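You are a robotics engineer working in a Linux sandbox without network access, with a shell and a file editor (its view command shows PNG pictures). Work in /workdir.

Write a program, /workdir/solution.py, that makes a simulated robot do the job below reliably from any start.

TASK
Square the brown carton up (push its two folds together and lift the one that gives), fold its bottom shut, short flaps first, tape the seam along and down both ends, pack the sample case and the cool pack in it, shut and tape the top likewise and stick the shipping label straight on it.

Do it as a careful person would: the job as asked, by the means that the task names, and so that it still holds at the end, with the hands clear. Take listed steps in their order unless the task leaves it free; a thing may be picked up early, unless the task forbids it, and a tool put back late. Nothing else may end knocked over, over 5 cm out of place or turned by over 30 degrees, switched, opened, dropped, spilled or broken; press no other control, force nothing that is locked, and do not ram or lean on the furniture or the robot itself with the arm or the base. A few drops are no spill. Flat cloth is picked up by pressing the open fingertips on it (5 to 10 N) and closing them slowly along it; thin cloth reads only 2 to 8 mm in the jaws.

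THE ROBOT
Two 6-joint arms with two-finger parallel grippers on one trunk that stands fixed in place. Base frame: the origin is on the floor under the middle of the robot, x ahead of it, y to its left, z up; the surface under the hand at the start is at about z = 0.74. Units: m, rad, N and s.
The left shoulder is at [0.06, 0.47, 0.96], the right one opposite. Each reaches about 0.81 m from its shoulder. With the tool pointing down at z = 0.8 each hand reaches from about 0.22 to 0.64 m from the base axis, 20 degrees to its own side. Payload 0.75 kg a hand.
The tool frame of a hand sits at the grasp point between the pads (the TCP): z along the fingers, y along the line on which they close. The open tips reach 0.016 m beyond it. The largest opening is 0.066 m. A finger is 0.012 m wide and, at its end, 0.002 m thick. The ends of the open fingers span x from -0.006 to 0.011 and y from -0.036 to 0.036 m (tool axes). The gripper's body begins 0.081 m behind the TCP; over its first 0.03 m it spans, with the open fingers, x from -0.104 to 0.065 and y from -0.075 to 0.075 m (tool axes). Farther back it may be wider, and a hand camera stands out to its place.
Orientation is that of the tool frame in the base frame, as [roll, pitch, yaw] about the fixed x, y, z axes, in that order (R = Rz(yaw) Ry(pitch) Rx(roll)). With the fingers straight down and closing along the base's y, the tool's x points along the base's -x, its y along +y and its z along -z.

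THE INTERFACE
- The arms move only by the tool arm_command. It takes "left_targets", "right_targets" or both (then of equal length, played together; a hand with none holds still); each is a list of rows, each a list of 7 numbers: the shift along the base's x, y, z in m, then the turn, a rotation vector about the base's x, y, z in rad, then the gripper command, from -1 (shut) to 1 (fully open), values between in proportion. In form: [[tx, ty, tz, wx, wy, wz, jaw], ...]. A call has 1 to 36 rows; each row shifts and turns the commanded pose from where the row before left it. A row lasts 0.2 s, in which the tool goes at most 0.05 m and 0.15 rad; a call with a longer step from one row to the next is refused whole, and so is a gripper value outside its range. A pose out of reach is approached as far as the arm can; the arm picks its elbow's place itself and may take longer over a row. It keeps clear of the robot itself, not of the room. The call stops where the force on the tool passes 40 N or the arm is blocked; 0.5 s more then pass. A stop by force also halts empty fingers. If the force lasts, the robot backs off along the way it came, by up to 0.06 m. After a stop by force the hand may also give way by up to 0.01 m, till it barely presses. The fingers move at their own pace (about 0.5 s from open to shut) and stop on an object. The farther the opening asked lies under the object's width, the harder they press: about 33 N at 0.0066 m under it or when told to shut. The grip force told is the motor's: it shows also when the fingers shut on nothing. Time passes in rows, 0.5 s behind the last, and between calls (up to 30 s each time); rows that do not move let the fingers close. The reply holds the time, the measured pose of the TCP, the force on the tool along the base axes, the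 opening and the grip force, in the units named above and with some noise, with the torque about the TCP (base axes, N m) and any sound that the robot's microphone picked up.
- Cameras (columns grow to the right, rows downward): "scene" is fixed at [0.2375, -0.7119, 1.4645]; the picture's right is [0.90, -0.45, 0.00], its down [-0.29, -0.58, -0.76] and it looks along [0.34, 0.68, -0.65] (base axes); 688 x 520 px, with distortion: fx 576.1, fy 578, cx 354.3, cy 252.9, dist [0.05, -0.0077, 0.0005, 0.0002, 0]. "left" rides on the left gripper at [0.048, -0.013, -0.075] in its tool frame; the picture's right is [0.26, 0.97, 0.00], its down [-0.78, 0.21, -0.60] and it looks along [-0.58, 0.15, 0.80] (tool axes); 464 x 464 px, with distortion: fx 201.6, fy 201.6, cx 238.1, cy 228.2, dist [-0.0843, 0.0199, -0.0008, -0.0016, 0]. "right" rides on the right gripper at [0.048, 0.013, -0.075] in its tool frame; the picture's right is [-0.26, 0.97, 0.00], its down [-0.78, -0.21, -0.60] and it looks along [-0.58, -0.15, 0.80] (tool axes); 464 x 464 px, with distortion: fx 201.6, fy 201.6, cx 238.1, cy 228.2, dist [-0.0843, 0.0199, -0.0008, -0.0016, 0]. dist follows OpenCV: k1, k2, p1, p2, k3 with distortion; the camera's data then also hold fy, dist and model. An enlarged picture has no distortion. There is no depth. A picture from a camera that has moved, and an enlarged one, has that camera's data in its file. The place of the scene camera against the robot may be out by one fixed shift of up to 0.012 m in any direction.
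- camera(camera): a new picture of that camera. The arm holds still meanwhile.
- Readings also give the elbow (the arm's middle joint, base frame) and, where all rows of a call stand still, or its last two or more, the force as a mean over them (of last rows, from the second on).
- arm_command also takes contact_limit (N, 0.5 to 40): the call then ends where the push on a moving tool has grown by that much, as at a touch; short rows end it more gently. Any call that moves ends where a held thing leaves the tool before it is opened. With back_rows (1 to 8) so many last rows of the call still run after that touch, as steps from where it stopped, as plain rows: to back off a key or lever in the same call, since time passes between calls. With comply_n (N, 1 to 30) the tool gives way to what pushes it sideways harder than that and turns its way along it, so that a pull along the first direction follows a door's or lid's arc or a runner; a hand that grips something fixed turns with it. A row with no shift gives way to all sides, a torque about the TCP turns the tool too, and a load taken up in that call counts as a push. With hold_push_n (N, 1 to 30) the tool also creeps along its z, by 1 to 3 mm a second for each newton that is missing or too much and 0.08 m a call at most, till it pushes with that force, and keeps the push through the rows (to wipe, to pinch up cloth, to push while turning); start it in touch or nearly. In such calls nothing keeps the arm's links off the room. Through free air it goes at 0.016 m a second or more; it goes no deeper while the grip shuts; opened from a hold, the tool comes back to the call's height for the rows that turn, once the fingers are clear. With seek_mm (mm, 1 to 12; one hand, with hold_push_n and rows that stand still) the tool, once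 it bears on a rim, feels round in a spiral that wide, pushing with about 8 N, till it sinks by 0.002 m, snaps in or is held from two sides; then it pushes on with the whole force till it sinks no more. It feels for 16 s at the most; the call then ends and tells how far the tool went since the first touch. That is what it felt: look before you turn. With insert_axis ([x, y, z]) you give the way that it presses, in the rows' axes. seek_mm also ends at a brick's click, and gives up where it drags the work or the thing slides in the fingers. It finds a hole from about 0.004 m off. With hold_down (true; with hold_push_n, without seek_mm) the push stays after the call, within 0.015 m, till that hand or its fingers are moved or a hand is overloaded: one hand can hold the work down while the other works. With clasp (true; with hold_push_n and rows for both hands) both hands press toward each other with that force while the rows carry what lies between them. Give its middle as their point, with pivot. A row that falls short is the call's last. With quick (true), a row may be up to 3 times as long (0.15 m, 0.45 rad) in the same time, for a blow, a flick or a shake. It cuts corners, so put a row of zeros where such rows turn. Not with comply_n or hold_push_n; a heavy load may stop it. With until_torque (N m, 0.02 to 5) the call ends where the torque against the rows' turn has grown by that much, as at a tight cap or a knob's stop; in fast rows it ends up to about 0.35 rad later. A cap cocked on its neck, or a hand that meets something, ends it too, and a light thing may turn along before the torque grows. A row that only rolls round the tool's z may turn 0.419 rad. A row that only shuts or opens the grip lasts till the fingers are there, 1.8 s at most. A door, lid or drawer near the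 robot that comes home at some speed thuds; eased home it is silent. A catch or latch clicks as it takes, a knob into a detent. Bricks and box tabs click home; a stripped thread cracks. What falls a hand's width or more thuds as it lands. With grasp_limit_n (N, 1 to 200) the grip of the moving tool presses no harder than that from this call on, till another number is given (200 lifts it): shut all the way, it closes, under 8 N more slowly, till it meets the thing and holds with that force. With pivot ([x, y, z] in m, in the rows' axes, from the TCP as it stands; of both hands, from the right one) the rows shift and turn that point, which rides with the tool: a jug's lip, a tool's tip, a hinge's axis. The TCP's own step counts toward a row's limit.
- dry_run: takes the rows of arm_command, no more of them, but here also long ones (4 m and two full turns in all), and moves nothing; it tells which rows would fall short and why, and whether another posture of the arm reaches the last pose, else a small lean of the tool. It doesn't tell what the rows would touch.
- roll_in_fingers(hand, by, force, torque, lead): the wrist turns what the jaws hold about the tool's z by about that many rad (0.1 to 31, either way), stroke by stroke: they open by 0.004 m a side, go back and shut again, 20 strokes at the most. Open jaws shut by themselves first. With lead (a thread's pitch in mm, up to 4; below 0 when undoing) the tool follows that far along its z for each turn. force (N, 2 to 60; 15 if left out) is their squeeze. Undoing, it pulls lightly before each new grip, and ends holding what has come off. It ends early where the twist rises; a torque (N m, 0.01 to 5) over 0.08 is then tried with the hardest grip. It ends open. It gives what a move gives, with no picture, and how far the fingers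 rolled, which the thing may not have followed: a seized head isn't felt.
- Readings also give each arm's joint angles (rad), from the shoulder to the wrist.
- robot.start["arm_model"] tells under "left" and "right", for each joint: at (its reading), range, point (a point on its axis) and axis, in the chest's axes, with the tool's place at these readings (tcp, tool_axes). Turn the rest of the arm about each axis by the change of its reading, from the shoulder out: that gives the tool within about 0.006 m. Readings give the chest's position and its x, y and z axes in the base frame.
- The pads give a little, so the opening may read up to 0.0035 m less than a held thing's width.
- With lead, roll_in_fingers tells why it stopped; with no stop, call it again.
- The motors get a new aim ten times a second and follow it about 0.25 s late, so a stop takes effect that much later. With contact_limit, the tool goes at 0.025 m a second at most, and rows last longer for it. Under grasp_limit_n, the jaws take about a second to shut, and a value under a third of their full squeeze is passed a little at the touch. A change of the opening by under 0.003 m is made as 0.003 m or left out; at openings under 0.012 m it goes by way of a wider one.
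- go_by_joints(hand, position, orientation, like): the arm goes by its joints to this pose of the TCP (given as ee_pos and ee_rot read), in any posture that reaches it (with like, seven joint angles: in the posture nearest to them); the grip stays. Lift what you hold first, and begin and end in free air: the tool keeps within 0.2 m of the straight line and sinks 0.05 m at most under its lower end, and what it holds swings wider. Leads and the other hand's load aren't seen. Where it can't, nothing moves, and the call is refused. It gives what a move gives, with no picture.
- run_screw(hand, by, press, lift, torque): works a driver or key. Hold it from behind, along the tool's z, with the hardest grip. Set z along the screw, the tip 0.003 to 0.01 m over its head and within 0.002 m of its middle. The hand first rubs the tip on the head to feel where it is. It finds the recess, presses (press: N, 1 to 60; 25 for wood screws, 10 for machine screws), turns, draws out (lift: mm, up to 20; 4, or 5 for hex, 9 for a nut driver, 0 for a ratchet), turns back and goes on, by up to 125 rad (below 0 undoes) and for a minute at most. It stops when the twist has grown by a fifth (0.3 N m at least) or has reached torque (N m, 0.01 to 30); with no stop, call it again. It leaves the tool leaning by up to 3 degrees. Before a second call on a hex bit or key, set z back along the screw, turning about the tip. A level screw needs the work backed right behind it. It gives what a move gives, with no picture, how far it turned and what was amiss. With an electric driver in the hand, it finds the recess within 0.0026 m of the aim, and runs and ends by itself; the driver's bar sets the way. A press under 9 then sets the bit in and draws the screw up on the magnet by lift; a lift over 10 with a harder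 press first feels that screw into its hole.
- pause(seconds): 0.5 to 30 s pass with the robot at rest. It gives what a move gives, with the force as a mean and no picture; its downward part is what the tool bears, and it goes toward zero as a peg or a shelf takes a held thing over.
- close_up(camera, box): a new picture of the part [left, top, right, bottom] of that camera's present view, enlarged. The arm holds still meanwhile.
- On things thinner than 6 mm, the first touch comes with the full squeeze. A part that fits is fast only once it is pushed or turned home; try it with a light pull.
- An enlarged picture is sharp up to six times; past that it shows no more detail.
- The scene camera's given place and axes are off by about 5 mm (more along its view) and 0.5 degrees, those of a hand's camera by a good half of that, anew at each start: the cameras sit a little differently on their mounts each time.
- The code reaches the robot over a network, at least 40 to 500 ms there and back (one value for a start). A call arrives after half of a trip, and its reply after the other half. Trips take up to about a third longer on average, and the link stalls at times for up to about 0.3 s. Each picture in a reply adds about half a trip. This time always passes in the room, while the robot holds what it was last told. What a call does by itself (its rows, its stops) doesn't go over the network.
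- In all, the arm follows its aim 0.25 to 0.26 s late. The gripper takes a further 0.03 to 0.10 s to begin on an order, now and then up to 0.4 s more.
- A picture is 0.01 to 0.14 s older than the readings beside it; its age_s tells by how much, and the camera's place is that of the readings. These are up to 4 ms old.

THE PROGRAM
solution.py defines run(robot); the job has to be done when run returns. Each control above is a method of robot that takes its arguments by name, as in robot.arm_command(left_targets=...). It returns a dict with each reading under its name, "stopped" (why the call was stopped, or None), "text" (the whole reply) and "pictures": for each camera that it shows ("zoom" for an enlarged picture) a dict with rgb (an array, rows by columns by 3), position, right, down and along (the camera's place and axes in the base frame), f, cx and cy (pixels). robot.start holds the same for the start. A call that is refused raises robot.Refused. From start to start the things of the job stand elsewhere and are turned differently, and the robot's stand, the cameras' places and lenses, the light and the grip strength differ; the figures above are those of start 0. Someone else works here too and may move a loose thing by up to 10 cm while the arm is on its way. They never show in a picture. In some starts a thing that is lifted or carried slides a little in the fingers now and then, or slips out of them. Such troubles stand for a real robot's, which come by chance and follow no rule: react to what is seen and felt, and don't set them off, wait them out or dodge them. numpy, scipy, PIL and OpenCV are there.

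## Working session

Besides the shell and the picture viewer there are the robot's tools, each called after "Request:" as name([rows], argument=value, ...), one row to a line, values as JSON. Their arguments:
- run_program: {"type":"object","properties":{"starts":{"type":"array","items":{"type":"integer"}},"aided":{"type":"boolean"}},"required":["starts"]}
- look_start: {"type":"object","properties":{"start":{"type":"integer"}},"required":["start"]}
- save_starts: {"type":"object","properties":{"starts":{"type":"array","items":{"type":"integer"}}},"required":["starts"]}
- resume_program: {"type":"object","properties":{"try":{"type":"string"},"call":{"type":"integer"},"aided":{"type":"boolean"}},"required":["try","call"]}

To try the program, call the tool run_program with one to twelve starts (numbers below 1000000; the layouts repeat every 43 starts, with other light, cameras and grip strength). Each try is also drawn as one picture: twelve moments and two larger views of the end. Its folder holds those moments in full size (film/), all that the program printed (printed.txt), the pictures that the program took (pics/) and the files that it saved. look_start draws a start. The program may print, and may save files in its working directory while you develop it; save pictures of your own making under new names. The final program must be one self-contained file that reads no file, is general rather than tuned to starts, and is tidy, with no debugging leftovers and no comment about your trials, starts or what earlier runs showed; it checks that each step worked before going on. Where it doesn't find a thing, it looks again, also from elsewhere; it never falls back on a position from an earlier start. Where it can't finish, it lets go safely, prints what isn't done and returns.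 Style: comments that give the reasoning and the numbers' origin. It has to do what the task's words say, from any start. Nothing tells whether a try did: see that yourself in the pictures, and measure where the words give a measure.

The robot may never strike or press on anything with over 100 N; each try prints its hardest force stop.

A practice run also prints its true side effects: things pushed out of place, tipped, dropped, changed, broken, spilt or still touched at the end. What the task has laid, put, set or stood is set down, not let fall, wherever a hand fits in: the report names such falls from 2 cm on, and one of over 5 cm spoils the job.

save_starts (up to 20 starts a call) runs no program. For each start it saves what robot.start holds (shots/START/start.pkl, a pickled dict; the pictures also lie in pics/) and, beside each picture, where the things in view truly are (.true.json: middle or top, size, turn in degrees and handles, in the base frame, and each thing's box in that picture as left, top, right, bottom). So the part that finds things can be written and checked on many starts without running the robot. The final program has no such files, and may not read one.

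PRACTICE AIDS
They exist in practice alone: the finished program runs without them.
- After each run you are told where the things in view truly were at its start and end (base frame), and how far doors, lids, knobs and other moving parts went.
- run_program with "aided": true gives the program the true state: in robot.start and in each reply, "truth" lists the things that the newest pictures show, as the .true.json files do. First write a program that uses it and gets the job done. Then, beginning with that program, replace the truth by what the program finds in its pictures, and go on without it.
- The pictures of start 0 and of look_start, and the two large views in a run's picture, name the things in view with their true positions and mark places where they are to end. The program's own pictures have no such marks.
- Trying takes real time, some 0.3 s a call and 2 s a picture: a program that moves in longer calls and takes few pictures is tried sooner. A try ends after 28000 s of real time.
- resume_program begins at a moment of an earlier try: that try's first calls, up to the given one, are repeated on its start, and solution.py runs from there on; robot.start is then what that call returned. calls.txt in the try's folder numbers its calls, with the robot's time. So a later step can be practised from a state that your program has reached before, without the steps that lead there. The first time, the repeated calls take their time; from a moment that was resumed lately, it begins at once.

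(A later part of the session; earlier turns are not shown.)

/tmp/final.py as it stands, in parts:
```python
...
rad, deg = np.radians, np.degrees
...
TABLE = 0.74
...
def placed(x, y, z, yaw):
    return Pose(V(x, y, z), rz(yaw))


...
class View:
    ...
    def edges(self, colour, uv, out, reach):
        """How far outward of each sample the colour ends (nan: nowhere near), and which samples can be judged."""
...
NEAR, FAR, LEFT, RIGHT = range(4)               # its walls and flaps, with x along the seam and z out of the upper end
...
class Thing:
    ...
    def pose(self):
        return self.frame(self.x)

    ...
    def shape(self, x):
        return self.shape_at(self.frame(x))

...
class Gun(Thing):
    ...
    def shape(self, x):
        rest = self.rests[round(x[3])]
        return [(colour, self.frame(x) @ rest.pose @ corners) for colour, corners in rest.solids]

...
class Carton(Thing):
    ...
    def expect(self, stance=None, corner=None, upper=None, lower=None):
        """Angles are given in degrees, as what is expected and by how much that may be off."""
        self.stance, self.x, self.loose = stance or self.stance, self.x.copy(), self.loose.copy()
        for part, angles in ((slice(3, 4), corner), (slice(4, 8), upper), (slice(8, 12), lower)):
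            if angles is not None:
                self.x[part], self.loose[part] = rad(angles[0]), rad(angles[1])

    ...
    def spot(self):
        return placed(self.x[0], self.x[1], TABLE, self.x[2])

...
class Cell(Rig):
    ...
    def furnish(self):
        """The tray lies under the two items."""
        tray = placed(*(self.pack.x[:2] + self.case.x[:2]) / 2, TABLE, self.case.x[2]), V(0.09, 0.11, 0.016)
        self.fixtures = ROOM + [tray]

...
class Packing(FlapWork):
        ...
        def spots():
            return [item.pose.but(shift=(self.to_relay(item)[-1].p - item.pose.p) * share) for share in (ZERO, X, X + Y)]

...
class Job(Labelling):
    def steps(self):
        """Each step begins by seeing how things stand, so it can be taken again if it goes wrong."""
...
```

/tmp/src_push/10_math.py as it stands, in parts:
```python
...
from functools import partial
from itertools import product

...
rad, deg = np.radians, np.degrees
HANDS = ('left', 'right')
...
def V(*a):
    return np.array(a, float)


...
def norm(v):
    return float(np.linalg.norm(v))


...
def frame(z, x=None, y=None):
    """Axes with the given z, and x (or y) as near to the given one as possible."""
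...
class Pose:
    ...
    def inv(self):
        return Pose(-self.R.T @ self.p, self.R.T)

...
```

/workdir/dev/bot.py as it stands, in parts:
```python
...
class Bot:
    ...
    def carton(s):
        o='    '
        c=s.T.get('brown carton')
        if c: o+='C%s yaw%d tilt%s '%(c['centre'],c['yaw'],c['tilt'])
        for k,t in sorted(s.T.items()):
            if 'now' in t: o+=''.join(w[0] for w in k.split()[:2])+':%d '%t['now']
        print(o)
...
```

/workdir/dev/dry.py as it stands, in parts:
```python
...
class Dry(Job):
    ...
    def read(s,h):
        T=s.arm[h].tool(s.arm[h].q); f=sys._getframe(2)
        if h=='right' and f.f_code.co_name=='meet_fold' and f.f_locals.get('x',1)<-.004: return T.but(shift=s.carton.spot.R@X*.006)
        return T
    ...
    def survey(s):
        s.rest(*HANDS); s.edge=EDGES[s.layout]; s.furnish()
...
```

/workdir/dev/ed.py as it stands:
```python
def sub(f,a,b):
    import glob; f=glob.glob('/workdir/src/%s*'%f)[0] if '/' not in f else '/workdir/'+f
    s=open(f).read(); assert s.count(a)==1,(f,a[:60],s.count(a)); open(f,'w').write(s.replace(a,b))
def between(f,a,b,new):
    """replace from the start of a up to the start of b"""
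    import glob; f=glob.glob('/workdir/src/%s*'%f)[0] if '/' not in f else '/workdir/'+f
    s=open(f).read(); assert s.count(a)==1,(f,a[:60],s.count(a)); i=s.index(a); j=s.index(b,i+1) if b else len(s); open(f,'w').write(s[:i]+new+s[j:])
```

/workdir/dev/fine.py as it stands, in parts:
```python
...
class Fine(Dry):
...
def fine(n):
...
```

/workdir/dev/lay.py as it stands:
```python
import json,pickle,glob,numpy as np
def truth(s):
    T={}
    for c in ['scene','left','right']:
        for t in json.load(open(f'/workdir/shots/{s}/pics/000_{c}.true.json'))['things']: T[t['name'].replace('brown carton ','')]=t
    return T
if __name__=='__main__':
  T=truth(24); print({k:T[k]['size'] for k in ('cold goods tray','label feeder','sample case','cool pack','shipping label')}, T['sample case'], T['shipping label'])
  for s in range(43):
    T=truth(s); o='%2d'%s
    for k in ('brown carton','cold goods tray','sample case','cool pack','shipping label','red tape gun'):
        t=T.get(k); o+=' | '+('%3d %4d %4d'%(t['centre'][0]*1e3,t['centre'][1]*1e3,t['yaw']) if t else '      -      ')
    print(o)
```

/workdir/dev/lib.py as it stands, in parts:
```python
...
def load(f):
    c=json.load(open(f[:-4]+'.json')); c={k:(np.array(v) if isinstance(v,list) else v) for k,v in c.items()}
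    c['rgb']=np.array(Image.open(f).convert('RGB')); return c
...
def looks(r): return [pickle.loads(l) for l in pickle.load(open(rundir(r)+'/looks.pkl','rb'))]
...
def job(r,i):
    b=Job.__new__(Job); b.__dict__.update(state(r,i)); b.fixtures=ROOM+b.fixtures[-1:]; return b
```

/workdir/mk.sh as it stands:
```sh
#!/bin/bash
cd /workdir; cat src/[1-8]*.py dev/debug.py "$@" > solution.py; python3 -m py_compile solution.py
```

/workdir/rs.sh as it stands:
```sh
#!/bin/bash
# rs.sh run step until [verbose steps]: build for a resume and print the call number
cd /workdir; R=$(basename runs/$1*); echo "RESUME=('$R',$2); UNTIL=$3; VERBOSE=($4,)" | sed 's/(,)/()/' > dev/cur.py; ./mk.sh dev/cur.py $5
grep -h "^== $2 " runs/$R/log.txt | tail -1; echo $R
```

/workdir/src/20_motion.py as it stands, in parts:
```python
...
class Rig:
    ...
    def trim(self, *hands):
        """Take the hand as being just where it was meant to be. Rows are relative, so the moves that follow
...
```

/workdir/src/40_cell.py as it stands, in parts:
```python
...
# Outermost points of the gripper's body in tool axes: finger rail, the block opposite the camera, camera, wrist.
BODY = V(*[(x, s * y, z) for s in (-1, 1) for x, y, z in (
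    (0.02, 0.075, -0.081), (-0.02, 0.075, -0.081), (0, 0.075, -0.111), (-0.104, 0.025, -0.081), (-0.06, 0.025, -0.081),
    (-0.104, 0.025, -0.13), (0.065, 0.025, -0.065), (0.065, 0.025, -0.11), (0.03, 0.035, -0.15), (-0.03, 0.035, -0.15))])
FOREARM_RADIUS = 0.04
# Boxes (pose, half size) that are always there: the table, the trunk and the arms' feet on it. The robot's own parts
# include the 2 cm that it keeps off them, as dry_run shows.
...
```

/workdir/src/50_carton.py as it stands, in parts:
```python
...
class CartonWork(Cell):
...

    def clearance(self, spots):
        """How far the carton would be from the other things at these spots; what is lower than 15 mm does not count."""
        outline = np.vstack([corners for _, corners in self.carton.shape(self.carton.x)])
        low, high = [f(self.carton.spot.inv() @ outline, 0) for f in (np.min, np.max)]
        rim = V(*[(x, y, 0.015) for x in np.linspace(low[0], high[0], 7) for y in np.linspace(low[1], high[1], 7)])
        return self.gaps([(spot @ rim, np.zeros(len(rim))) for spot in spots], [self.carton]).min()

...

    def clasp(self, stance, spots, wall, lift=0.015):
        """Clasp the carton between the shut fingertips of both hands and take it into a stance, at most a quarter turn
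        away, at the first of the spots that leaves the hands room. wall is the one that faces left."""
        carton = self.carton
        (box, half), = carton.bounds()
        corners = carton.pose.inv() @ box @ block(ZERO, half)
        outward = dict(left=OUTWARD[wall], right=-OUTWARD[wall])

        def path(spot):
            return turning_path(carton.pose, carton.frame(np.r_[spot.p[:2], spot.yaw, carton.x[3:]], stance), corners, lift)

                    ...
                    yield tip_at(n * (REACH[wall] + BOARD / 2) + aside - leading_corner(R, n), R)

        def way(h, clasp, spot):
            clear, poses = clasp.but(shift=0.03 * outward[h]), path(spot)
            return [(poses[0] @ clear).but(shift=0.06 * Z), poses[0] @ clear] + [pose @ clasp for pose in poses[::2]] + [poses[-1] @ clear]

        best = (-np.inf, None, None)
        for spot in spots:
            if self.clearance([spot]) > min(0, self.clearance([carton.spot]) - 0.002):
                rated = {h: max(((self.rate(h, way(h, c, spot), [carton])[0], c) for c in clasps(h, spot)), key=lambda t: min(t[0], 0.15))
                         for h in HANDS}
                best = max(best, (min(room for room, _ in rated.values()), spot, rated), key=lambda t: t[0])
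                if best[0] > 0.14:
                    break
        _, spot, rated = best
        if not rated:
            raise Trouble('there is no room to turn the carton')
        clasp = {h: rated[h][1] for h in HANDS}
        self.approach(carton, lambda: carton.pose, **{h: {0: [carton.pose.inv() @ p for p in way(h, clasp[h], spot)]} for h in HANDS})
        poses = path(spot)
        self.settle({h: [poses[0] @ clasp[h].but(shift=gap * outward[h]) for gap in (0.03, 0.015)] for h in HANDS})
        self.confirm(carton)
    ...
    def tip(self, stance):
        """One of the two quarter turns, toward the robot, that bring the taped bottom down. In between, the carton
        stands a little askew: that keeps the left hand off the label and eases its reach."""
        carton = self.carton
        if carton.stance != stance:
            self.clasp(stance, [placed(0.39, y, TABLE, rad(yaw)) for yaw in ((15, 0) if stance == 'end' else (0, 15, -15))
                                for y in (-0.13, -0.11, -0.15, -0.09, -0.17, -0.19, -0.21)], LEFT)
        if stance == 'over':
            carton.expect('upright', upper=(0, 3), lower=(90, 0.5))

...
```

```bash
cd /workdir; cat runs/125_start3246/log.txt | cut -c1-200; cat > /tmp/l.py <<'E'
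exec(open('/workdir/dev/lib.py').read())
for l in looks('125_start3246'): print(l['n'],l['T']['sample case']['centre'],l['T']['sample case']['yaw'])
E
python3 /tmp/l.py
```

```text
== 8 tip the carton on its end (call 420, t 601, real 0)
  [427] saw carton slr 0.88/181 [390 -134] -1 [89 90 90 90 90] e[0 0 -1] -0.1 | bb:90 bt:1 bw:88 fb:90 lb:92 lt:1 rb:94 
  approach {'l': (0, 11), 'r': (0, 25)}
  [428] mv |l[395 -31 861] e[-4 -1 2] F[-6 5 4] w0 |r[391 -243 855] e[2 0 0] F[-5 -2 2] w0 C[387 -208 864] y-1 t90 bb:90 bt:1 bw:88 fb:90 lb:92 lt:1 rb:94 
  [429] mv |l[400 -28 858] e[2 1 -1] F[-6 5 2] w0 |r[387 -243 852] e[-1 0 -3] F[2 1 0] w0 C[387 -208 864] y-1 t90 bb:90 bt:1 bw:88 fb:90 lb:92 lt:1 rb:94 
  [430] mv |l[399 -30 858] e[0 0 -2] F[2 -1 -1] w0 |r[387 -243 855] e[-1 0 0] F[0 -1 -3] w0 C[387 -208 864] y-1 t90 bb:90 bt:1 bw:88 fb:90 lb:92 lt:1 rb:94 
  [433] saw carton slr 0.76/275 [389 -134] -1 [89 90 90 90 89] e[0 -1 -1] -0.1 | bb:90 bt:1 bw:88 fb:90 lb:92 lt:1 rb:94 
  [434] mv |l[398 -43 860] e[0 1 1] F[-6 18 4] w0 |r[392 -232 857] e[4 -4 2] F[-4 -12 2] w0 C[392 -210 864] y-2 t90 bb:90 bw:88 fb:90 lb:92 lt:1 rb:94 
  [435] mv |l[397 -38 850] e[2 2 -2] F[-1 9 2] w0 |r[400 -225 855] e[1 -1 3] F[0 -7 3] w0 C[397 -205 853] y34 t91 bb:90 bw:88 fb:90 lb:91 lt:1 rb:92 
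  [436] mv |l[394 -10 850] e[-1 0 -2] F[2 -5 -3] w0 |r[398 -253 854] e[-1 2 1] F[4 2 -4] w0 C[397 -204 849] y92 t91 bb:90 bw:88 fb:90 lb:91 lt:1 rb:92 
  [443] saw carton slr 0.94/197 [395 -131] 2 [89 90 90 90 89] e[1 -1 0] 78.5 | bb:90 bw:88 fb:90 lb:91 lt:1 rb:92 
== 9 stand it upright (call 444, t 648, real 55)
  [449] saw carton slr 0.91/258 [393 -130] 3 [89 90 90 90 89] e[0 0 0] 78.7 | bb:90 bw:88 fb:90 lb:91 lt:1 rb:92 
  approach {'l': (0, 0), 'r': (0, 18)}
  [450] mv |l[401 -22 851] e[-1 -1 1] F[-6 4 2] w0 |r[409 -239 853] e[-1 -1 0] F[-7 0 2] w0 C[397 -204 849] y92 t91 bb:90 bw:88 fb:90 lb:91 lt:1 rb:92 
  [451] mv |l[403 -22 849] e[1 -1 -1] F[0 0 1] w0 C[397 -204 849] y92 t91 bb:90 bw:88 fb:90 lb:91 lt:1 rb:92 
  [452] mv |l[399 -19 844] e[-3 2 -5] F[4 -3 -1] w0 C[397 -204 849] y92 t91 bb:90 bw:88 fb:90 lb:91 lt:1 rb:92 
  [455] saw carton slr 0.86/191 [393 -130] 3 [89 90 90 90 89] e[-1 0 0] 78.8 | bb:90 bw:88 fb:90 lb:91 lt:1 rb:92 
  [456] mv |l[399 -35 850] e[-3 1 0] F[-8 14 4] w0 |r[413 -227 853] e[4 -3 1] F[-4 -10 3] w0 C[402 -206 849] y92 t91 bb:90 bw:88 fb:90 lb:91 lt:1 rb:92 
  [457] mv |l[417 -117 816] e[7 1 10] F[-1 12 10] w0 |r[365 -302 804] e[0 -1 0] F[-7 -9 6] w0 C[377 -282 792] y163 t90 bb:90 bw:88 fb:90 lb:91 lt:1 rb:91 
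  [458] mv |l[415 -93 817] e[-4 -3 11] F[3 -7 1] w0 |r[357 -330 803] e[0 -1 -1] F[2 0 -1] w0 C[379 -284 792] y164 t90 bb:90 bw:88 fb:90 lb:91 lt:1 rb:91 
  [464] saw carton slr 0.92/197 [399 -213] -16 [89 90 90 90 89] e[0 -1 0] -0.1 | bb:90 bw:88 fb:90 lb:90 lt:1 rb:91 
== 10 open its top wide (call 465, t 703, real 114)
  [469] saw carton slr 0.86/200 [399 -213] -16 [91 -1 2 0 0] e[0 -1 0] 0.0 | bb:90 bw:88 fb:90 lb:90 lt:1 rb:91 
  approach {'r': ((0, 1), 25)}
  [486] saw carton slr 0.92/193 [472 -138] -2 [91 -1 1 0 0] e[1 -1 0] -0.1 | bb:90 bw:88 fb:90 lb:90 lt:1 rb:90 
  [491] saw carton slr 0.84/338 [472 -138] -2 [91 0 1 1 0] e[1 -1 0] -0.3 | bb:90 bw:88 fb:90 lb:90 lt:1 rb:90 
  approach {'l': ((42, -65), 23), 'r': ((30, 90), 25)}
  [500] saw carton slr 0.96/390 [471 -139] -3 [91 1 1 -44 -36] e[0 -1 0] -0.7 | bb:90 bt:-43 bw:88 fb:90 ft:-36 lb:90 lt:1 rb:90 
== 11 pack the cool pack (call 500, t 754, real 164)
427 [0.37, 0.034, 0.771] -173.0
433 [0.37, 0.034, 0.771] -173.0
443 [0.37, 0.034, 0.771] -173.0
449 [0.37, 0.034, 0.771] -173.0
455 [0.37, 0.034, 0.771] -173.0
464 [0.374, 0.057, 0.771] -173.0
469 [0.374, 0.057, 0.771] -173.0
486 [0.374, 0.057, 0.771] -173.0
491 [0.374, 0.057, 0.771] -173.0
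500 [0.374, 0.057, 0.771] -173.0
```

```bash
cd /workdir; head -12 src/10_math.py | grep import; sed -n '/^def job/,$p' dev/lib.py | head -8; grep -n BODY src/*.py; python3 - <<'E'
exec(open('/workdir/dev/ed.py').read())
sub('50','''                best = max(best, (min(room for room, _ in rated.values()), spot, rated), key=lambda t: t[0])
                if best[0] > 0.14:
''','''                room = min(room for room, _ in rated.values())
                if room > best[0] + 0.02:
                    best = room, spot, rated
                if best[0] > 0.12:
''')
sub('40','''BODY = V(*[(x, s * y, z) for s in (-1, 1) for x, y, z in (
''','''CORNERS = V(*[(x, s * y, z) for s in (-1, 1) for x, y, z in (
''')
sub('40','''FOREARM_RADIUS = 0.04
''','''# With the middles of its edges, so that a thin thing or a corner cannot slip in between the points.
BODY = V(*[(a + b) / 2 for a, b in combinations_with_replacement(CORNERS, 2) if norm(a - b) < 0.052])
FOREARM_RADIUS = 0.04
''')
sub('10','from itertools import product','from itertools import combinations_with_replacement, product')
E
cat > /tmp/d.py <<'E'
src=open('/workdir/dev/fine.py').read().split("def fine(n)")[0]; exec(src)
print(len(BODY))
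def go(a):
    r,n=a; j=job(r,8); b=Fine(n); b.survey()
    for k in('carton','gun','label','pack','case','things','fixtures','edge'): setattr(b,k,getattr(j,k))
    for h in HANDS: b.arm[h].fault=j.arm[h].fault
    b.trim(*HANDS); o=r
    for i in (8,9):
        b.worst={}; b.notes=[]; t=time.time(); b.steps()[i][1](); o+=' <%d> %s %.0f %s %s (%.0fs)'%(i,b.carton.x[:2],deg(b.carton.x[2]),' '.join(b.notes),' '.join('%s=%d'%(k,1e3*v) for k,v in b.worst.items() if v<.01),time.time()-t)
    return o
from multiprocessing import Pool
R=[(r,int(r.split('start')[1])%43) for r in '124_start3246 110_start3117 109_start3087 110_start3130 110_start3111 110_start3125 109_start3075 114_start3148 109_start3058 114_start3146'.split()]
with Pool(2) as P:
    for l in P.imap(go,R): print(l,flush=True)
E
time M=30 OMP_NUM_THREADS=1 python3 /tmp/d.py
```

```text
import re
from collections import namedtuple
from contextlib import suppress
from functools import partial
from itertools import product
import cv2
import numpy as np
from scipy.linalg import block_diag
from scipy.spatial.distance import cdist
from scipy.spatial.transform import Rotation
def job(r,i):
    b=Job.__new__(Job); b.__dict__.update(state(r,i)); b.fixtures=ROOM+b.fixtures[-1:]; return b
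src/40_cell.py:6:BODY = V(*[(x, s * y, z) for s in (-1, 1) for x, y, z in (
src/40_cell.py:65:        points = [BODY, [(x, s * (half + y), z) for s in (-1, 1) for x, y, z in (
37
124_start3246 <8> [ 0.39 -0.13] 15 10/25 l:label1=8 (10s) <9> [ 0.39 -0.13] -15 5/17 l:pack0=7 l:case0=5 (12s)multiprocessing.pool.RemoteTraceback: 
"""
Traceback (most recent call last):
  File "/tmp/d.py", line 9, in go
    b.worst={}; b.notes=[]; t=time.time(); b.steps()[i][1](); o+=' <%d> %s %.0f %s %s (%.0fs)'%(i,b.carton.x[:2],deg(b.carton.x[2]),' '.join(b.notes),' '.join('%s=%d'%(k,1e3*v) for k,v in b.worst.items() if v<.01),time.time()-t)
                                           ~~~~~~~~~~~~~~~^^
  File "<string>", line 289, in tip
  File "<string>", line 246, in clasp
  File "<string>", line 78, in clearance
  File "<string>", line 81, in gaps
  File "<string>", line 124, in bounds
  File "<string>", line 111, in rest
IndexError: index 3 is out of bounds for axis 0 with size 3
"""

The above exception was the direct cause of the following exception:

Traceback (most recent call last):
  File "/tmp/d.py", line 14, in <module>
    for l in P.imap(go,R): print(l,flush=True)
             ~~~~~~^^^^^^
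IndexError: index 3 is out of bounds for axis 0 with size 3

real	0m22.822s
user	0m32.067s
sys	0m0.714s
```

```bash
cd /workdir; cat > /tmp/a.py <<'E'
import pickle,numpy as np
np.set_printoptions(linewidth=220)
R=pickle.load(open('/tmp/tipx.pkl','rb')); spots=R[0][1]
M=np.array([np.minimum(*[A[[k[0]<40 or k[2]<0 for k in keys]].max(0) for keys,A in res.values()]) for n,_,res in R])
e0=np.array([x==.39 and a==0 and y>-.2 for x,y,a in spots]); e1=np.array([x==.39 for x,y,a in spots])
print('now   ',(100*M[:,6][:,e0].max(1)).astype(int))
print('endany',(100*M[:,6].max(1)).astype(int))
print('15 e1 ',(100*M[:,8][:,e1].max(1)).astype(int),spots[8])
print('all   ',(100*M.max((1,2))).astype(int))
s=M.max(2)
for i in np.argsort(-np.sort(s,0)[:3].mean(0))[:8]: print(spots[i],(100*np.sort(s[:,i])[:10]).astype(int),np.argsort(s[:,i])[:4])
for n in (21,15,34,29):
  print(n,[(spots[i],spots[j],int(100*M[n,i,j])) for k in np.argsort(-M[n].ravel())[:4] for i,j in [np.unravel_index(k,M[n].shape)]])
f=np.minimum(M,.15).mean(0)
for k in np.argsort(-f.ravel())[:6]:
    i,j=np.unravel_index(k,f.shape); print(spots[i],spots[j],'%.3f'%f[i,j],(100*np.sort(M[:,i,j])[:10]).astype(int))
E
python3 /tmp/a.py; python3 -c "
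import pickle; print(pickle.load(open('/workdir/dev/edges.pkl','rb')))" | cut -c1-900
```

```text
now    [24 22 24 21 21  9 24 19 24  9 24 11 19 22  2  5 16 22 22 11  8  0  1 22 10 22  9 10 24  4 23 22 22 16  4 17 21 20  9 11 15 11 15]
endany [24 22 24 22 22 24 24 22 24 24 24 24 22 22  9 12 22 22 24 18 17  5 18 24 21 22 21 24 24 18 24 24 23 23 19 23 22 22 22 16 22 16 22]
15 e1  [26 24 35 25 29 20 33 27 35 25 35 25 24 30 12 16 24 27 28 22 16  7 17 29 22 33 16 26 36 18 27 33 27 29 17 26 23 24 26 14 21 14 21] (0.39, -0.13, 15)
all    [36 29 36 29 30 24 36 30 36 29 36 29 26 33 13 16 26 33 30 23 24  9 19 36 24 36 21 28 36 18 36 36 30 30 20 29 26 26 27 19 25 19 25]
(0.39, -0.11, 15) [ 9 13 16 16 16 17 17 18 18 18] [21 14 15 39]
(0.36, -0.13, 15) [ 9 13 16 16 16 17 18 18 18 18] [21 14 15 39]
(0.36, -0.11, 15) [ 9 13 16 16 16 17 18 18 18 18] [21 14 15 39]
(0.36, -0.15, 15) [ 9 13 16 16 16 16 17 18 18 18] [21 14  5 15]
(0.39, -0.15, 15) [ 9 12 16 16 16 17 17 18 18 18] [21 14 15 39]
(0.39, -0.13, 15) [ 9 12 16 16 16 17 17 18 18 18] [21 14 15 39]
(0.36, -0.17, 15) [ 9 13 14 15 16 16 16 18 18 18] [21 14  5 19]
(0.39, -0.17, 15) [ 9 12 15 16 16 16 17 17 17 18] [21 14 19 15]
21 [((0.36, -0.09, 0), (0.39, -0.11, -15), 9), ((0.39, -0.09, 15), (0.39, -0.11, -15), 9), ((0.39, -0.13, 15), (0.36, -0.15, 15), 9), ((0.36, -0.11, 15), (0.36, -0.15, 15), 9)]
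15 [((0.36, -0.21, 15), (0.36, -0.21, -15), 16), ((0.39, -0.09, 0), (0.36, -0.21, -15), 16), ((0.36, -0.15, 15), (0.36, -0.21, -15), 16), ((0.36, -0.11, 15), (0.36, -0.21, -15), 16)]
34 [((0.36, -0.21, 15), (0.39, -0.21, -15), 20), ((0.36, -0.19, 15), (0.39, -0.21, -15), 20), ((0.39, -0.09, 0), (0.39, -0.21, -15), 20), ((0.39, -0.19, 15), (0.39, -0.21, -15), 20)]
29 [((0.36, -0.21, 15), (0.39, -0.21, 15), 18), ((0.39, -0.09, 15), (0.39, -0.21, 15), 18), ((0.39, -0.11, 0), (0.39, -0.21, 15), 18), ((0.36, -0.11, 15), (0.39, -0.21, 15), 18)]
(0.36, -0.09, 0) (0.36, -0.21, -15) 0.128 [ 0  2  2  2  5  9  9  9  9 10]
(0.36, -0.11, 0) (0.36, -0.21, -15) 0.125 [-4  2  2  2  5  9  9  9  9 10]
(0.36, -0.09, -15) (0.36, -0.21, -15) 0.122 [-9  2  2  2  4  6  6  9  9  9]
(0.36, -0.09, 0) (0.36, -0.19, -15) 0.122 [-9  4  4  4  4  5  8  8  8  9]
(0.39, -0.09, 0) (0.36, -0.21, -15) 0.122 [ 0  2  2  2  5  9  9  9  9 10]
(0.36, -0.09, 15) (0.36, -0.21, -15) 0.121 [0 2 2 2 7 7 7 8 8 9]
{0: np.float64(0.2500000000000001), 1: np.float64(0.24200000000000008), 2: np.float64(0.30200000000000016), 3: np.float64(0.24400000000000008), 4: np.float64(0.29200000000000015), 5: np.float64(0.19600000000000004), 6: np.float64(0.24800000000000008), 7: np.float64(0.2580000000000001), 8: np.float64(0.30200000000000016), 9: np.float64(0.24800000000000008), 10: np.float64(0.2520000000000001), 11: np.float64(0.24400000000000008), 12: np.float64(0.2500000000000001), 13: np.float64(0.24800000000000008), 14: np.float64(0.20200000000000004), 15: np.float64(0.23200000000000007), 16: np.float64(0.2500000000000001), 17: np.float64(0.24800000000000008), 18: np.float64(0.23800000000000007), 19: np.float64(0.19600000000000004), 20: np.float64(0.19000000000000003), 21: np.float64(0.20600000000000004), 22: np.float64(0.19200000000000003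), 23: np.float64(0.29800000000000015), 24: np.float64(0.200000000
```

```bash
cd /workdir; python3 - <<'E'
s=open('/tmp/d.py').read()
s=s.replace("for k in('carton','gun','label','pack','case','things','fixtures','edge'): setattr(b,k,getattr(j,k))","b.carton.state=j.carton.state; b.edge=j.edge\n    for k in('gun','label','pack','case'): getattr(b,k).x[:3]=getattr(j,k).x[:3]\n    b.furnish()").replace("'124_start3246 ","'")
open('/tmp/d.py','w').write(s)
E
time M=30 OMP_NUM_THREADS=1 python3 /tmp/d.py; time M=5 OMP_NUM_THREADS=1 python3 dev/dry.py 4 5 10 13 14 15 17 19 20 21 22 23 29 33 34 38 39 41
```

```text
37
110_start3117 <8> [ 0.39 -0.21] 15 10/25  (9s) <9> [ 0.39 -0.21] 0 -1/12 l:case0=-2 (10s)
109_start3087 <8> [ 0.39 -0.19] 15 16/19  (5s) <9> [ 0.39 -0.19] 0 9/13  (14s)
110_start3130 <8> [ 0.39 -0.17] 15 12/25  (3s) <9> [ 0.39 -0.21] 0 10/10 r:gun0=8 (14s)
110_start3111 <8> [ 0.39 -0.13] 15 24/25  (1s) <9> [ 0.39 -0.21] -15 14/15  (12s)
110_start3125 <8> [ 0.39 -0.13] 15 17/25  (1s) <9> [ 0.39 -0.21] -15 9/17 l:case0=8 (13s)
109_start3075 <8> [ 0.39 -0.13] 15 20/18  (1s) <9> [ 0.39 -0.17] -15 11/13  (17s)
114_start3148 <8> [ 0.39 -0.13] 15 25/25  (1s) <9> [ 0.39 -0.17] 0 17/14  (5s)
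109_start3058 <8> [ 0.39 -0.13] 15 19/16  (1s) <9> [ 0.39 -0.09] 0 18/16  (4s)
114_start3146 <8> [ 0.39 -0.13] 15 25/25  (1s) <9> [ 0.39 -0.15] 0 15/16  (2s)
4: drag[0. 0.]10 drag[-94.  20.]0 <square t> arms-1 <tape the> (4) arms-1 <tape the> arms-1 <stick th>
5: arms-1 <tape the> (5) <pack the> (4) arms-1 <tape the> arms-1 <stick th>
10: drag[0. 0.]14 drag[-60. -20.]0 <square t> arms-1 <tape the> (5) <pack the> (4) arms-1 <tape the> arms-1 <stick th>
13: drag[0. 0.]35 drag[-50.  40.]0 <square t> arms-1 <tape the> (5) <pack the> (4) arms-1 <tape the> arms-1 <stick th>
14: 2/11 <square t> arms-1 <tape the> (5) <pack the> (4) arms-1 <tape the> arms-1 <stick th>
15: drag[-67. -40.]0 <square t> arms-1 <tape the> (5) <pack the> (4) arms-1 <tape the> arms-1 <stick th>
17: drag[ 8. 60.]0 drag[0. 0.]19 drag[-40. -40.]0 <square t> arms-1 <tape the> (5) <pack the> (4) arms-1 <tape the> arms-1 <stick th>
19: drag[ 37. -20.]0 <square t> arms-1 <tape the> (5) <pack the> (4) arms-1 <tape the> arms-1 <stick th>
20: drag[0. 0.]-35 3/25 <square t> arms-1 <tape the> (5) <pack the> (4) arms-1 <tape the> arms-1 <stick th>
21: drag[ 62. -20.]0 6/4 <square t> arms-1 <tape the> (5) <pack the> 1 <pack the> (4) arms-1 <tape the> arms-1 <stick th>
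22: 8/4 <square t> arms-1 <tape the> (5) <pack the> (4) arms-1 <tape the> arms-1 <stick th>
23: drag[-39. -40.]0 4/23 <square t> arms-1 <tape the> (4) arms-1 <tape the> arms-1 <stick th>
29: drag[0. 0.]15 drag[-56. -20.]0 <square t> arms-1 <tape the> (5) <pack the> (4) arms-1 <tape the> arms-1 <stick th>
33: drag[0. 0.]-19 drag[88. 40.]0 <square t> arms-1 <tape the> (5) <pack the> (4) arms-1 <tape the> arms-1 <stick th>
34: -2/3 <square t> arms-1 <tape the> (6) <pack the> (4) arms-1 <tape the> arms-1 <stick th>
38: drag[0. 0.]-42 drag[  5. -40.]0 <square t> arms-1 <tape the> (5) <pack the> (4) arms-1 <tape the> arms-1 <stick th>
39: drag[-17. -40.]0 <square t> arms-1 <tape the> (5) <pack the> (4) arms-1 <tape the> arms-1 <stick th>
41: drag[-17. -40.]0 <square t> arms-1 <tape the> (5) <pack the> (4) arms-1 <tape the> arms-1 <stick th>
real	0m58.019s
user	1m51.910s
sys	0m1.054s

real	3m47.401s
user	7m16.302s
sys	0m0.572s
```

```bash
cd /workdir; python3 - <<'E'
exec(open('/workdir/dev/ed.py').read())
sub('50','''    def clasp(self, stance, spots, wall, lift=0.015):
        """Clasp the carton between the shut fingertips of both hands and take it into a stance, at most a quarter turn
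        away, at the first of the spots that leaves the hands room. wall is the one that faces left."""''','''    def clasp(self, stance, spots, wall, lift=0.015, enough=0.1):
        """Clasp the carton between the shut fingertips of both hands and take it into a stance, at most a quarter turn
        away, at the first of the spots that leaves the hands enough room. wall is the one that faces left."""''')
sub('50',"if best[0] > 0.12:","if best[0] > enough:")
between('50','''        """One of the two quarter turns''','''        if stance == 'over':
            carton.expect('upright''','''        """One of the two quarter turns, toward the robot, that bring the taped bottom down. The second one ends with
        the hands low among the other things, so the first keeps to the spot that serves it best: a little askew,
        which has the left hand clear of the label and eases its reach."""
        carton, (yaws, enough) = self.carton, dict(end=((15, 0), 0.04), over=((0, -15, 15), 0.1))[stance]
        if carton.stance != stance:
            self.clasp(stance, [placed(0.39, y, TABLE, rad(yaw)) for yaw in yaws
                                for y in (-0.13, -0.11, -0.15, -0.09, -0.17, -0.19, -0.21)], LEFT, enough=enough)
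''')
E
grep -n "def tip(self" -A13 src/50_carton.py; sed -i "s/R=\[(r,int/R=[(r,int/; s/for r in '110_start3117/for r in '124_start3246 110_start3117/" /tmp/d.py;  time M=30 OMP_NUM_THREADS=1 python3 /tmp/d.py; ./rs.sh 124_start3246 8 11 8,9
```

```text
284:    def tip(self, stance):
285-        """One of the two quarter turns, toward the robot, that bring the taped bottom down. The second one ends with
286-        the hands low among the other things, so the first keeps to the spot that serves it best: a little askew,
287-        which has the left hand clear of the label and eases its reach."""
288-        carton, (yaws, enough) = self.carton, dict(end=((15, 0), 0.04), over=((0, -15, 15), 0.1))[stance]
289-        if carton.stance != stance:
290-            self.clasp(stance, [placed(0.39, y, TABLE, rad(yaw)) for yaw in yaws
291-                                for y in (-0.13, -0.11, -0.15, -0.09, -0.17, -0.19, -0.21)], LEFT, enough=enough)
292-        if stance == 'over':
293-            carton.expect('upright', upper=(0, 3), lower=(90, 0.5))
294-
295-    def shift(self, flap, spots, lift):
296-        """Take the carton through some spots by one of its standing flaps."""
297-        carton, n = self.carton, OUTWARD[flap]
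37
124_start3246 <8> [ 0.39 -0.13] 15 10/25 l:label1=8 (1s) <9> [ 0.39 -0.13] -15 6/17 l:pack0=7 l:case0=5 (15s)
110_start3117 <8> [ 0.39 -0.13] 15 6/25 l:case0=6 l:label1=6 (1s) <9> [ 0.39 -0.13] 0 1/18 l:pack0=2 l:case0=1 (14s)
109_start3087 <8> [ 0.39 -0.13] 15 5/25 l:case0=5 (1s) <9> [ 0.39 -0.21] 0 13/10 l:case0=5 r:gun0=2 (6s)
110_start3130 <8> [ 0.39 -0.13] 15 7/25 l:case0=7 (1s) <9> [ 0.39 -0.21] 0 12/10 r:gun0=4 (5s)
110_start3111 <8> [ 0.39 -0.13] 15 24/25  (1s) <9> [ 0.39 -0.21] 0 10/16  (4s)
110_start3125 <8> [ 0.39 -0.13] 15 17/25  (1s) <9> [ 0.39 -0.21] -15 9/17 l:case0=8 (12s)
109_start3075 <8> [ 0.39 -0.13] 15 20/18  (1s) <9> [ 0.39 -0.17] -15 11/13  (7s)
114_start3148 <8> [ 0.39 -0.13] 15 25/25  (1s) <9> [ 0.39 -0.17] 0 17/14  (4s)
109_start3058 <8> [ 0.39 -0.13] 15 19/16  (1s) <9> [ 0.39 -0.11] 0 18/11  (1s)
114_start3146 <8> [ 0.39 -0.13] 15 25/25  (1s) <9> [ 0.39 -0.13] 0 11/16 l:pack0=9 (1s)
== 8 tip the carton on its end (call 420, t 601, real 527)
124_start3246
real	0m41.607s
user	1m20.414s
sys	0m0.962s
```

Request:
resume_program(try="124_start3246", call=420, aided=true)

```text
start 3246: the program ran to its end; ended at 783 s after 104 calls; force stops 0; side effects: none; picture: runs/126_start3246/film.png
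truly, at the start (base frame, m): brown carton middle [0.369, -0.186, 0.742], turned -82.0 degrees; sample case middle [0.37, 0.034, 0.771], turned -173.0 degrees; brown carton inside top [0.324, -0.192, 0.816], turned -82.0 degrees; cool pack middle [0.358, 0.137, 0.761], turned -173.0 degrees; shipping label middle [0.536, 0.033, 0.815], turned -81.0 degrees; cold goods tray middle [0.364, 0.085, 0.748], turned -173.0 degrees; brown carton left bottom flap middle [0.281, -0.165, 0.748], turned to 0.0 degrees (shut 90.0, open 0.0); brown carton left wall middle [0.364, -0.154, 0.748], turned to 2.0 degrees (shut 90.0, open 0.0); label feeder middle [0.562, 0.037, 0.777], turned -81.0 degrees; brown carton front bottom flap middle [0.282, -0.198, 0.742], turned to 0.0 degrees (shut 90.0, open 0.0); brown carton left top flap middle [0.447, -0.142, 0.748], turned to 0.0 degrees (shut 90.0, open 0.0); brown carton back bottom flap middle [0.301, -0.341, 0.751], turned to 0.0 degrees (shut 90.0, open 0.0); brown carton front top flap middle [0.455, -0.174, 0.742], turned to 0.0 degrees (shut 90.0, open 0.0); brown carton back wall middle [0.388, -0.33, 0.751], turned to 178.0 degrees (shut 90.0, open 0.0); brown carton back top flap middle [0.475, -0.318, 0.751], turned to 0.0 degrees (shut 90.0, open 0.0)
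truly, at the end (base frame, m): brown carton middle [0.471, -0.203, 0.792], turned 179.0 degrees; sample case middle [0.347, 0.041, 0.771], turned -173.0 degrees; brown carton inside top [0.472, -0.129, 0.748], turned 179.0 degrees; cool pack middle [0.358, 0.138, 0.761], turned -173.0 degrees; shipping label middle [0.536, 0.033, 0.815], turned -81.0 degrees; brown carton back top flap middle [0.471, -0.029, 0.87], turned to -44.1 degrees (shut 90.0, open 0.0); brown carton front top flap middle [0.47, -0.225, 0.873], turned to -36.0 degrees (shut 90.0, open 0.0); brown carton right top flap middle [0.364, -0.127, 0.876], turned to -0.3 degrees (shut 90.0, open 0.0); brown carton back wall middle [0.471, -0.054, 0.792], turned to 91.2 degrees (shut 90.0, open 0.0); brown carton left top flap middle [0.577, -0.131, 0.876], turned to 1.2 degrees (shut 90.0, open 0.0); brown carton right wall middle [0.364, -0.127, 0.792], turned to 88.8 degrees (shut 90.0, open 0.0); label feeder middle [0.562, 0.037, 0.777], turned -81.0 degrees; cold goods tray middle [0.364, 0.086, 0.748], turned -173.0 degrees; brown carton back bottom flap middle [0.47, -0.091, 0.742], turned to 90.2 degrees (shut 90.0, open 0.0); brown carton right bottom flap middle [0.401, -0.127, 0.746], turned to 90.0 degrees (shut 90.0, open 0.0); brown carton front bottom flap middle [0.471, -0.166, 0.742], turned to 90.3 degrees (shut 90.0, open 0.0)
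truly, parts that move: brown carton left bottom flap turns from 90 (shut) to 0 (open) degrees: 0 at the start, 0 to 92.4 on the way, 90 at the end; brown carton left wall turns from 90 (shut) to 0 (open) degrees: 2 at the start, 2 to 88.8 on the way, 88.8 at the end; brown carton front bottom flap turns from 90 (shut) to 0 (open) degrees: 0 at the start, 0 to 90.4 on the way, 90.3 at the end; brown carton left top flap turns from 90 (shut) to 0 (open) degrees: 0 at the start, 0 to 1.2 on the way, 1.2 at the end; brown carton back bottom flap turns from 90 (shut) to 0 (open) degrees: 0 at the start, 0 to 90.5 on the way, 90.2 at the end; brown carton front top flap turns from 90 (shut) to 0 (open) degrees: 0 at the start, -64.8 to 0 on the way, -36 at the end; brown carton back wall turns from 90 (shut) to 0 (open) degrees: 178 at the start, 91.2 to 178 on the way, 91.2 at the end; brown carton back top flap turns from 90 (shut) to 0 (open) degrees: 0 at the start, -77.7 to 1.7 on the way, -44.1 at the end
```

```bash
cd /workdir; cat runs/126_start3246/log.txt | cut -c1-130
```

```text
== 8 tip the carton on its end (call 420, t 601, real 0)
  [427] saw carton slr 0.88/166 [389 -134] -1 [89 90 90 90 90] e[0 0 -1] -0.1 | bb:90 bt:1 bw:88 fb:90 lb:92 lt:1 rb:94 
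  approach {'l': (0, 10), 'r': (0, 25)}
  [428] mv |l[392 -29 856] e[-4 -1 -1] F[-4 4 2] w0 |r[390 -243 854] e[2 0 -1] F[-5 -1 1] w0 C[387 -208 864] y-1 t90 bb:90 bt:1 bw
  [429] mv |l[398 -28 858] e[2 0 0] F[-2 3 0] w0 |r[388 -243 854] e[0 0 -1] F[6 0 -3] w0 C[387 -208 864] y-1 t90 bb:90 bt:1 bw:88 
  [430] mv |l[397 -26 855] e[1 1 -3] F[6 -4 -5] w0 C[387 -208 864] y-1 t90 bb:90 bt:1 bw:88 fb:90 lb:92 lt:1 rb:94 
  [433] saw carton slr 0.74/276 [390 -134] -2 [89 90 90 90 89] e[0 -1 -1] -0.2 | bb:90 bt:1 bw:88 fb:90 lb:92 lt:1 rb:94 
  [434] mv |l[399 -41 860] e[3 3 2] F[-6 15 5] w0 |r[391 -231 855] e[2 -3 0] F[-3 -12 0] w0 C[393 -209 866] y-2 t91 bb:90 bt:1 bw:
  [435] mv |l[373 -39 849] e[0 2 -1] F[-4 11 3] w0 |r[423 -220 854] e[0 -1 1] F[4 -7 2] w0 C[412 -201 854] y58 t92 bb:90 bw:88 fb:
  [436] mv |l[363 -10 846] e[-1 2 -4] F[2 -4 -4] w0 |r[430 -248 853] e[-1 0 0] F[-4 0 2] w0 C[407 -202 849] y105 t91 bb:90 bw:88 f
  [443] saw carton slr 0.99/195 [389 -131] 14 [89 90 90 90 89] e[1 -1 0] -89.6 | bb:90 bw:88 fb:90 lb:91 lt:1 rb:92 
== 9 stand it upright (call 444, t 640, real 35)
  [449] saw carton slr 0.95/261 [388 -130] 14 [89 90 90 90 89] e[-1 0 0] -89.7 | bb:90 bw:88 fb:90 lb:91 lt:1 rb:92 
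  approach {'l': (0, 4), 'r': (0, 18)}
  [450] mv |l[372 -22 847] e[-3 -1 -1] F[-4 3 2] w0 |r[428 -232 855] e[2 1 3] F[0 0 3] w0 C[407 -202 849] y105 t91 bb:90 bw:88 fb:
  [451] mv |l[377 -20 848] e[2 1 0] F[-5 3 2] w0 |r[426 -233 851] e[0 0 -2] F[1 0 2] w0 C[407 -202 849] y105 t91 bb:90 bw:88 fb:90
  [452] mv |l[377 -21 849] e[2 0 1] F[2 -2 0] w0 |r[426 -233 849] e[-1 0 -3] F[5 2 -1] w0 C[407 -202 849] y105 t91 bb:90 bw:88 fb:
  [455] saw carton slr 0.96/227 [388 -130] 15 [89 90 90 90 89] e[-1 0 0] -89.3 | bb:90 bw:88 fb:90 lb:91 lt:1 rb:92 
  [456] mv |l[381 -37 851] e[3 -1 2] F[-9 15 6] w0 |r[426 -223 851] e[4 -5 -1] F[-4 -12 3] w0 C[413 -204 849] y104 t91 bb:90 bw:88
  [457] mv |l[417 -38 810] e[5 1 3] F[-2 14 7] w0 |r[368 -224 806] e[3 -3 2] F[-6 -11 9] w0 C[377 -203 799] y164 t90 bb:90 bw:88 f
  [458] mv |l[420 -11 805] e[0 -1 -2] F[5 -4 -4] w0 |r[356 -249 802] e[-1 1 -2] F[2 1 -5] w0 C[377 -203 799] y164 t90 bb:90 bw:88 
  [464] saw carton slr 0.84/167 [391 -142] -16 [89 90 90 90 89] e[0 -7 -7] -0.4 | bb:90 bw:88 fb:90 lb:91 lt:1 rb:90 
== 10 open its top wide (call 465, t 696, real 95)
  [469] MISSED carton slr 0.63/165 0.63/165 0.63/159 0.64/164 
  [469] MISSED carton s 0.64/54 0.64/54 0.63/52 0.64/54 
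  [473] saw carton rs 0.80/180 [389 -143] -16 [88 -2 0 0 -1] e[-2 -8 -7] -0.4 | bb:90 bw:88 fb:90 lb:90 lt:1 rb:90 
  [477] MISSED carton slr 0.65/163 0.65/164 0.66/165 0.66/167 
  [477] MISSED carton s 0.60/56 0.61/56 0.61/56 0.61/56 
  [481] saw carton rs 0.78/157 [388 -143] -16 [90 -2 -1 0 0] e[-3 -8 -7] 0.0 | bb:90 bw:88 fb:90 lb:90 lt:1 rb:90 
  [485] MISSED carton slr 0.69/174 0.69/173 0.66/165 0.69/173 
  [485] MISSED carton s 0.60/50 0.60/50 0.60/50 0.60/51 
  [489] saw carton rs 0.77/165 [389 -141] -16 [90 2 0 1 -2] e[-2 -6 -7] -0.2 | bb:90 bw:88 fb:90 lb:90 lt:1 rb:90 
  [493] saw carton slr 0.73/181 [391 -142] -16 [90 -1 0 1 -4] e[0 -7 -7] -0.1 | bb:90 bw:88 fb:90 lb:90 lt:1 rb:90 
  approach {'r': ((0, 1), 25)}
  [510] saw carton slr 0.90/211 [471 -128] -1 [91 -1 2 2 -1] e[0 1 0] 0.0 | bb:90 bw:88 fb:90 lb:90 lt:1 rb:90 
  [515] saw carton slr 0.81/307 [471 -130] -1 [91 0 1 3 1] e[0 0 0] -0.0 | bb:90 bw:88 fb:90 lb:90 lt:1 rb:90 
  approach {'l': ((42, -65), 24), 'r': ((30, 90), 25)}
  [524] saw carton slr 0.91/365 [471 -128] -1 [91 1 2 -44 -35] e[0 1 0] 0.1 | bb:90 bt:-44 bw:88 fb:90 ft:-36 lb:90 lt:1 rb:90 
== 11 pack the cool pack (call 524, t 783, real 168)
```

```bash
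cd /workdir; grep -n "clearance(" src/*.py | cut -c1-170; python3 - <<'E'
exec(open('/workdir/dev/ed.py').read())
between('50','''    def clearance(self, spots):''','''        rim = V(*[(x, y, 0.015)''','''    def clearance(self, spots, stance=None):
        """How far the carton would be from the other things at these spots, both as it is and in another stance;
        what is lower than 15 mm does not count."""
        carton = self.carton
        outline = np.vstack([corners for _, corners in carton.shape(carton.x)])
        outline = np.vstack([outline, carton.frame(carton.x, stance) @ carton.pose.inv() @ outline])
        low, high = [f(carton.spot.inv() @ outline, 0) for f in (np.min, np.max)]
''')
sub('50',"if self.clearance([spot]) > min(0, self.clearance([carton.spot]) - 0.002):","if self.clearance([spot], stance) > min(0.003, self.clearance([carton.spot]) - 0.002):")
E
grep -n "def __matmul__" -A6 src/10_math.py; time M=30 OMP_NUM_THREADS=1 python3 /tmp/d.py; ./rs.sh 124_start3246 8 11 8,9
```

```text
src/50_carton.py:73:    def clearance(self, spots):
src/50_carton.py:99:                if best[0] < 0.13 and self.clearance(dense([here, turned, spot])[1:]) > min(0.005, self.clearance([here]) - 0.002):
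src/50_carton.py:246:            if self.clearance([spot]) > min(0, self.clearance([carton.spot]) - 0.002):
src/50_carton.py:334:                self.shift(RIGHT, max(turns, key=lambda spots: self.clearance(dense(spots, 6))) + [goal], 0.02)
80:    def __matmul__(self, o):
81-        if isinstance(o, Pose):
82-            return Pose(self.p + self.R @ o.p, self.R @ o.R, o.jaw, self.R @ o.push)
83-        return self.p + np.asarray(o, float) @ self.R.T
84-
85-    def inv(self):
86-        return Pose(-self.R.T @ self.p, self.R.T)
37
124_start3246 <8> [ 0.39 -0.13] 15 10/25 l:label1=8 (1s) <9> [ 0.39 -0.13] 0 2/18 l:pack0=2 l:case0=6 (13s)
110_start3117 <8> [ 0.39 -0.13] 15 6/25 l:case0=6 l:label1=6 (1s) <9> [ 0.39 -0.13] 0 1/18 l:pack0=2 l:case0=1 (13s)
109_start3087 <8> [ 0.39 -0.13] 15 5/25 l:case0=5 (1s) <9> [ 0.39 -0.21] 0 13/10 l:case0=5 r:gun0=2 (6s)
110_start3130 <8> [ 0.39 -0.13] 15 7/25 l:case0=7 (1s) <9> [ 0.39 -0.21] 0 12/10 r:gun0=4 (6s)
110_start3111 <8> [ 0.39 -0.13] 15 24/25  (1s) <9> [ 0.39 -0.21] 0 10/16  (5s)
110_start3125 <8> [ 0.39 -0.13] 15 17/25  (1s) <9> [ 0.39 -0.21] -15 9/17 l:case0=8 (12s)
109_start3075 <8> [ 0.39 -0.13] 15 20/18  (1s) <9> [ 0.39 -0.17] -15 11/13  (8s)
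114_start3148 <8> [ 0.39 -0.13] 15 25/25  (1s) <9> [ 0.39 -0.17] 0 17/14  (4s)
109_start3058 <8> [ 0.39 -0.13] 15 19/16  (1s) <9> [ 0.39 -0.11] 0 18/11  (1s)
114_start3146 <8> [ 0.39 -0.13] 15 25/25  (1s) <9> [ 0.39 -0.13] 0 11/16 l:pack0=9 (1s)
== 8 tip the carton on its end (call 420, t 601, real 527)
124_start3246
real	0m42.098s
user	1m20.540s
sys	0m0.824s
```

Request:
resume_program(try="124_start3246", call=420, aided=true)

```text
start 3246: the program ran to its end; ended at 747 s after 81 calls; force stops 0; side effects: none; picture: runs/127_start3246/film.png
truly, at the start (base frame, m): brown carton middle [0.369, -0.186, 0.742], turned -82.0 degrees; sample case middle [0.37, 0.034, 0.771], turned -173.0 degrees; brown carton inside top [0.324, -0.192, 0.816], turned -82.0 degrees; cool pack middle [0.358, 0.137, 0.761], turned -173.0 degrees; shipping label middle [0.536, 0.033, 0.815], turned -81.0 degrees; cold goods tray middle [0.364, 0.085, 0.748], turned -173.0 degrees; brown carton left bottom flap middle [0.281, -0.165, 0.748], turned to 0.0 degrees (shut 90.0, open 0.0); brown carton left wall middle [0.364, -0.154, 0.748], turned to 2.0 degrees (shut 90.0, open 0.0); label feeder middle [0.562, 0.037, 0.777], turned -81.0 degrees; brown carton front bottom flap middle [0.282, -0.198, 0.742], turned to 0.0 degrees (shut 90.0, open 0.0); brown carton left top flap middle [0.447, -0.142, 0.748], turned to 0.0 degrees (shut 90.0, open 0.0); brown carton back bottom flap middle [0.301, -0.341, 0.751], turned to 0.0 degrees (shut 90.0, open 0.0); brown carton front top flap middle [0.455, -0.174, 0.742], turned to 0.0 degrees (shut 90.0, open 0.0); brown carton back wall middle [0.388, -0.33, 0.751], turned to 178.0 degrees (shut 90.0,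 open 0.0); brown carton back top flap middle [0.475, -0.318, 0.751], turned to 0.0 degrees (shut 90.0, open 0.0)
truly, at the end (base frame, m): brown carton middle [0.468, -0.205, 0.792], turned 179.0 degrees; sample case middle [0.346, 0.037, 0.771], turned -174.0 degrees; brown carton inside top [0.469, -0.13, 0.748], turned 179.0 degrees; cool pack middle [0.357, 0.137, 0.761], turned -174.0 degrees; shipping label middle [0.536, 0.033, 0.815], turned -81.0 degrees; brown carton back top flap middle [0.468, -0.031, 0.871], turned to -41.7 degrees (shut 90.0, open 0.0); brown carton front top flap middle [0.468, -0.227, 0.872], turned to -38.2 degrees (shut 90.0, open 0.0); brown carton right top flap middle [0.361, -0.129, 0.876], turned to -0.4 degrees (shut 90.0, open 0.0); brown carton back wall middle [0.467, -0.056, 0.792], turned to 91.2 degrees (shut 90.0, open 0.0); brown carton left top flap middle [0.574, -0.131, 0.876], turned to 1.1 degrees (shut 90.0, open 0.0); brown carton right wall middle [0.361, -0.129, 0.792], turned to 88.8 degrees (shut 90.0, open 0.0); label feeder middle [0.562, 0.037, 0.777], turned -81.0 degrees; cold goods tray middle [0.363, 0.085, 0.748], turned -174.0 degrees; brown carton back bottom flap middle [0.467, -0.093, 0.742], turned to 90.2 degrees (shut 90.0, open 0.0); brown carton right bottom flap middle [0.398, -0.129, 0.746], turned to 90.0 degrees (shut 90.0, open 0.0); brown carton front bottom flap middle [0.469, -0.168, 0.742], turned to 90.3 degrees (shut 90.0, open 0.0)
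truly, parts that move: brown carton left bottom flap turns from 90 (shut) to 0 (open) degrees: 0 at the start, 0 to 92.4 on the way, 90.2 at the end; brown carton left wall turns from 90 (shut) to 0 (open) degrees: 2 at the start, 2 to 88.8 on the way, 88.8 at the end; brown carton front bottom flap turns from 90 (shut) to 0 (open) degrees: 0 at the start, 0 to 90.4 on the way, 90.3 at the end; brown carton left top flap turns from 90 (shut) to 0 (open) degrees: 0 at the start, 0 to 1.2 on the way, 1.1 at the end; brown carton back bottom flap turns from 90 (shut) to 0 (open) degrees: 0 at the start, 0 to 90.5 on the way, 90.2 at the end; brown carton front top flap turns from 90 (shut) to 0 (open) degrees: 0 at the start, -68.3 to 0 on the way, -38.2 at the end; brown carton back wall turns from 90 (shut) to 0 (open) degrees: 178 at the start, 91.2 to 178 on the way, 91.2 at the end; brown carton back top flap turns from 90 (shut) to 0 (open) degrees: 0 at the start, -74 to 1.7 on the way, -41.7 at the end
```

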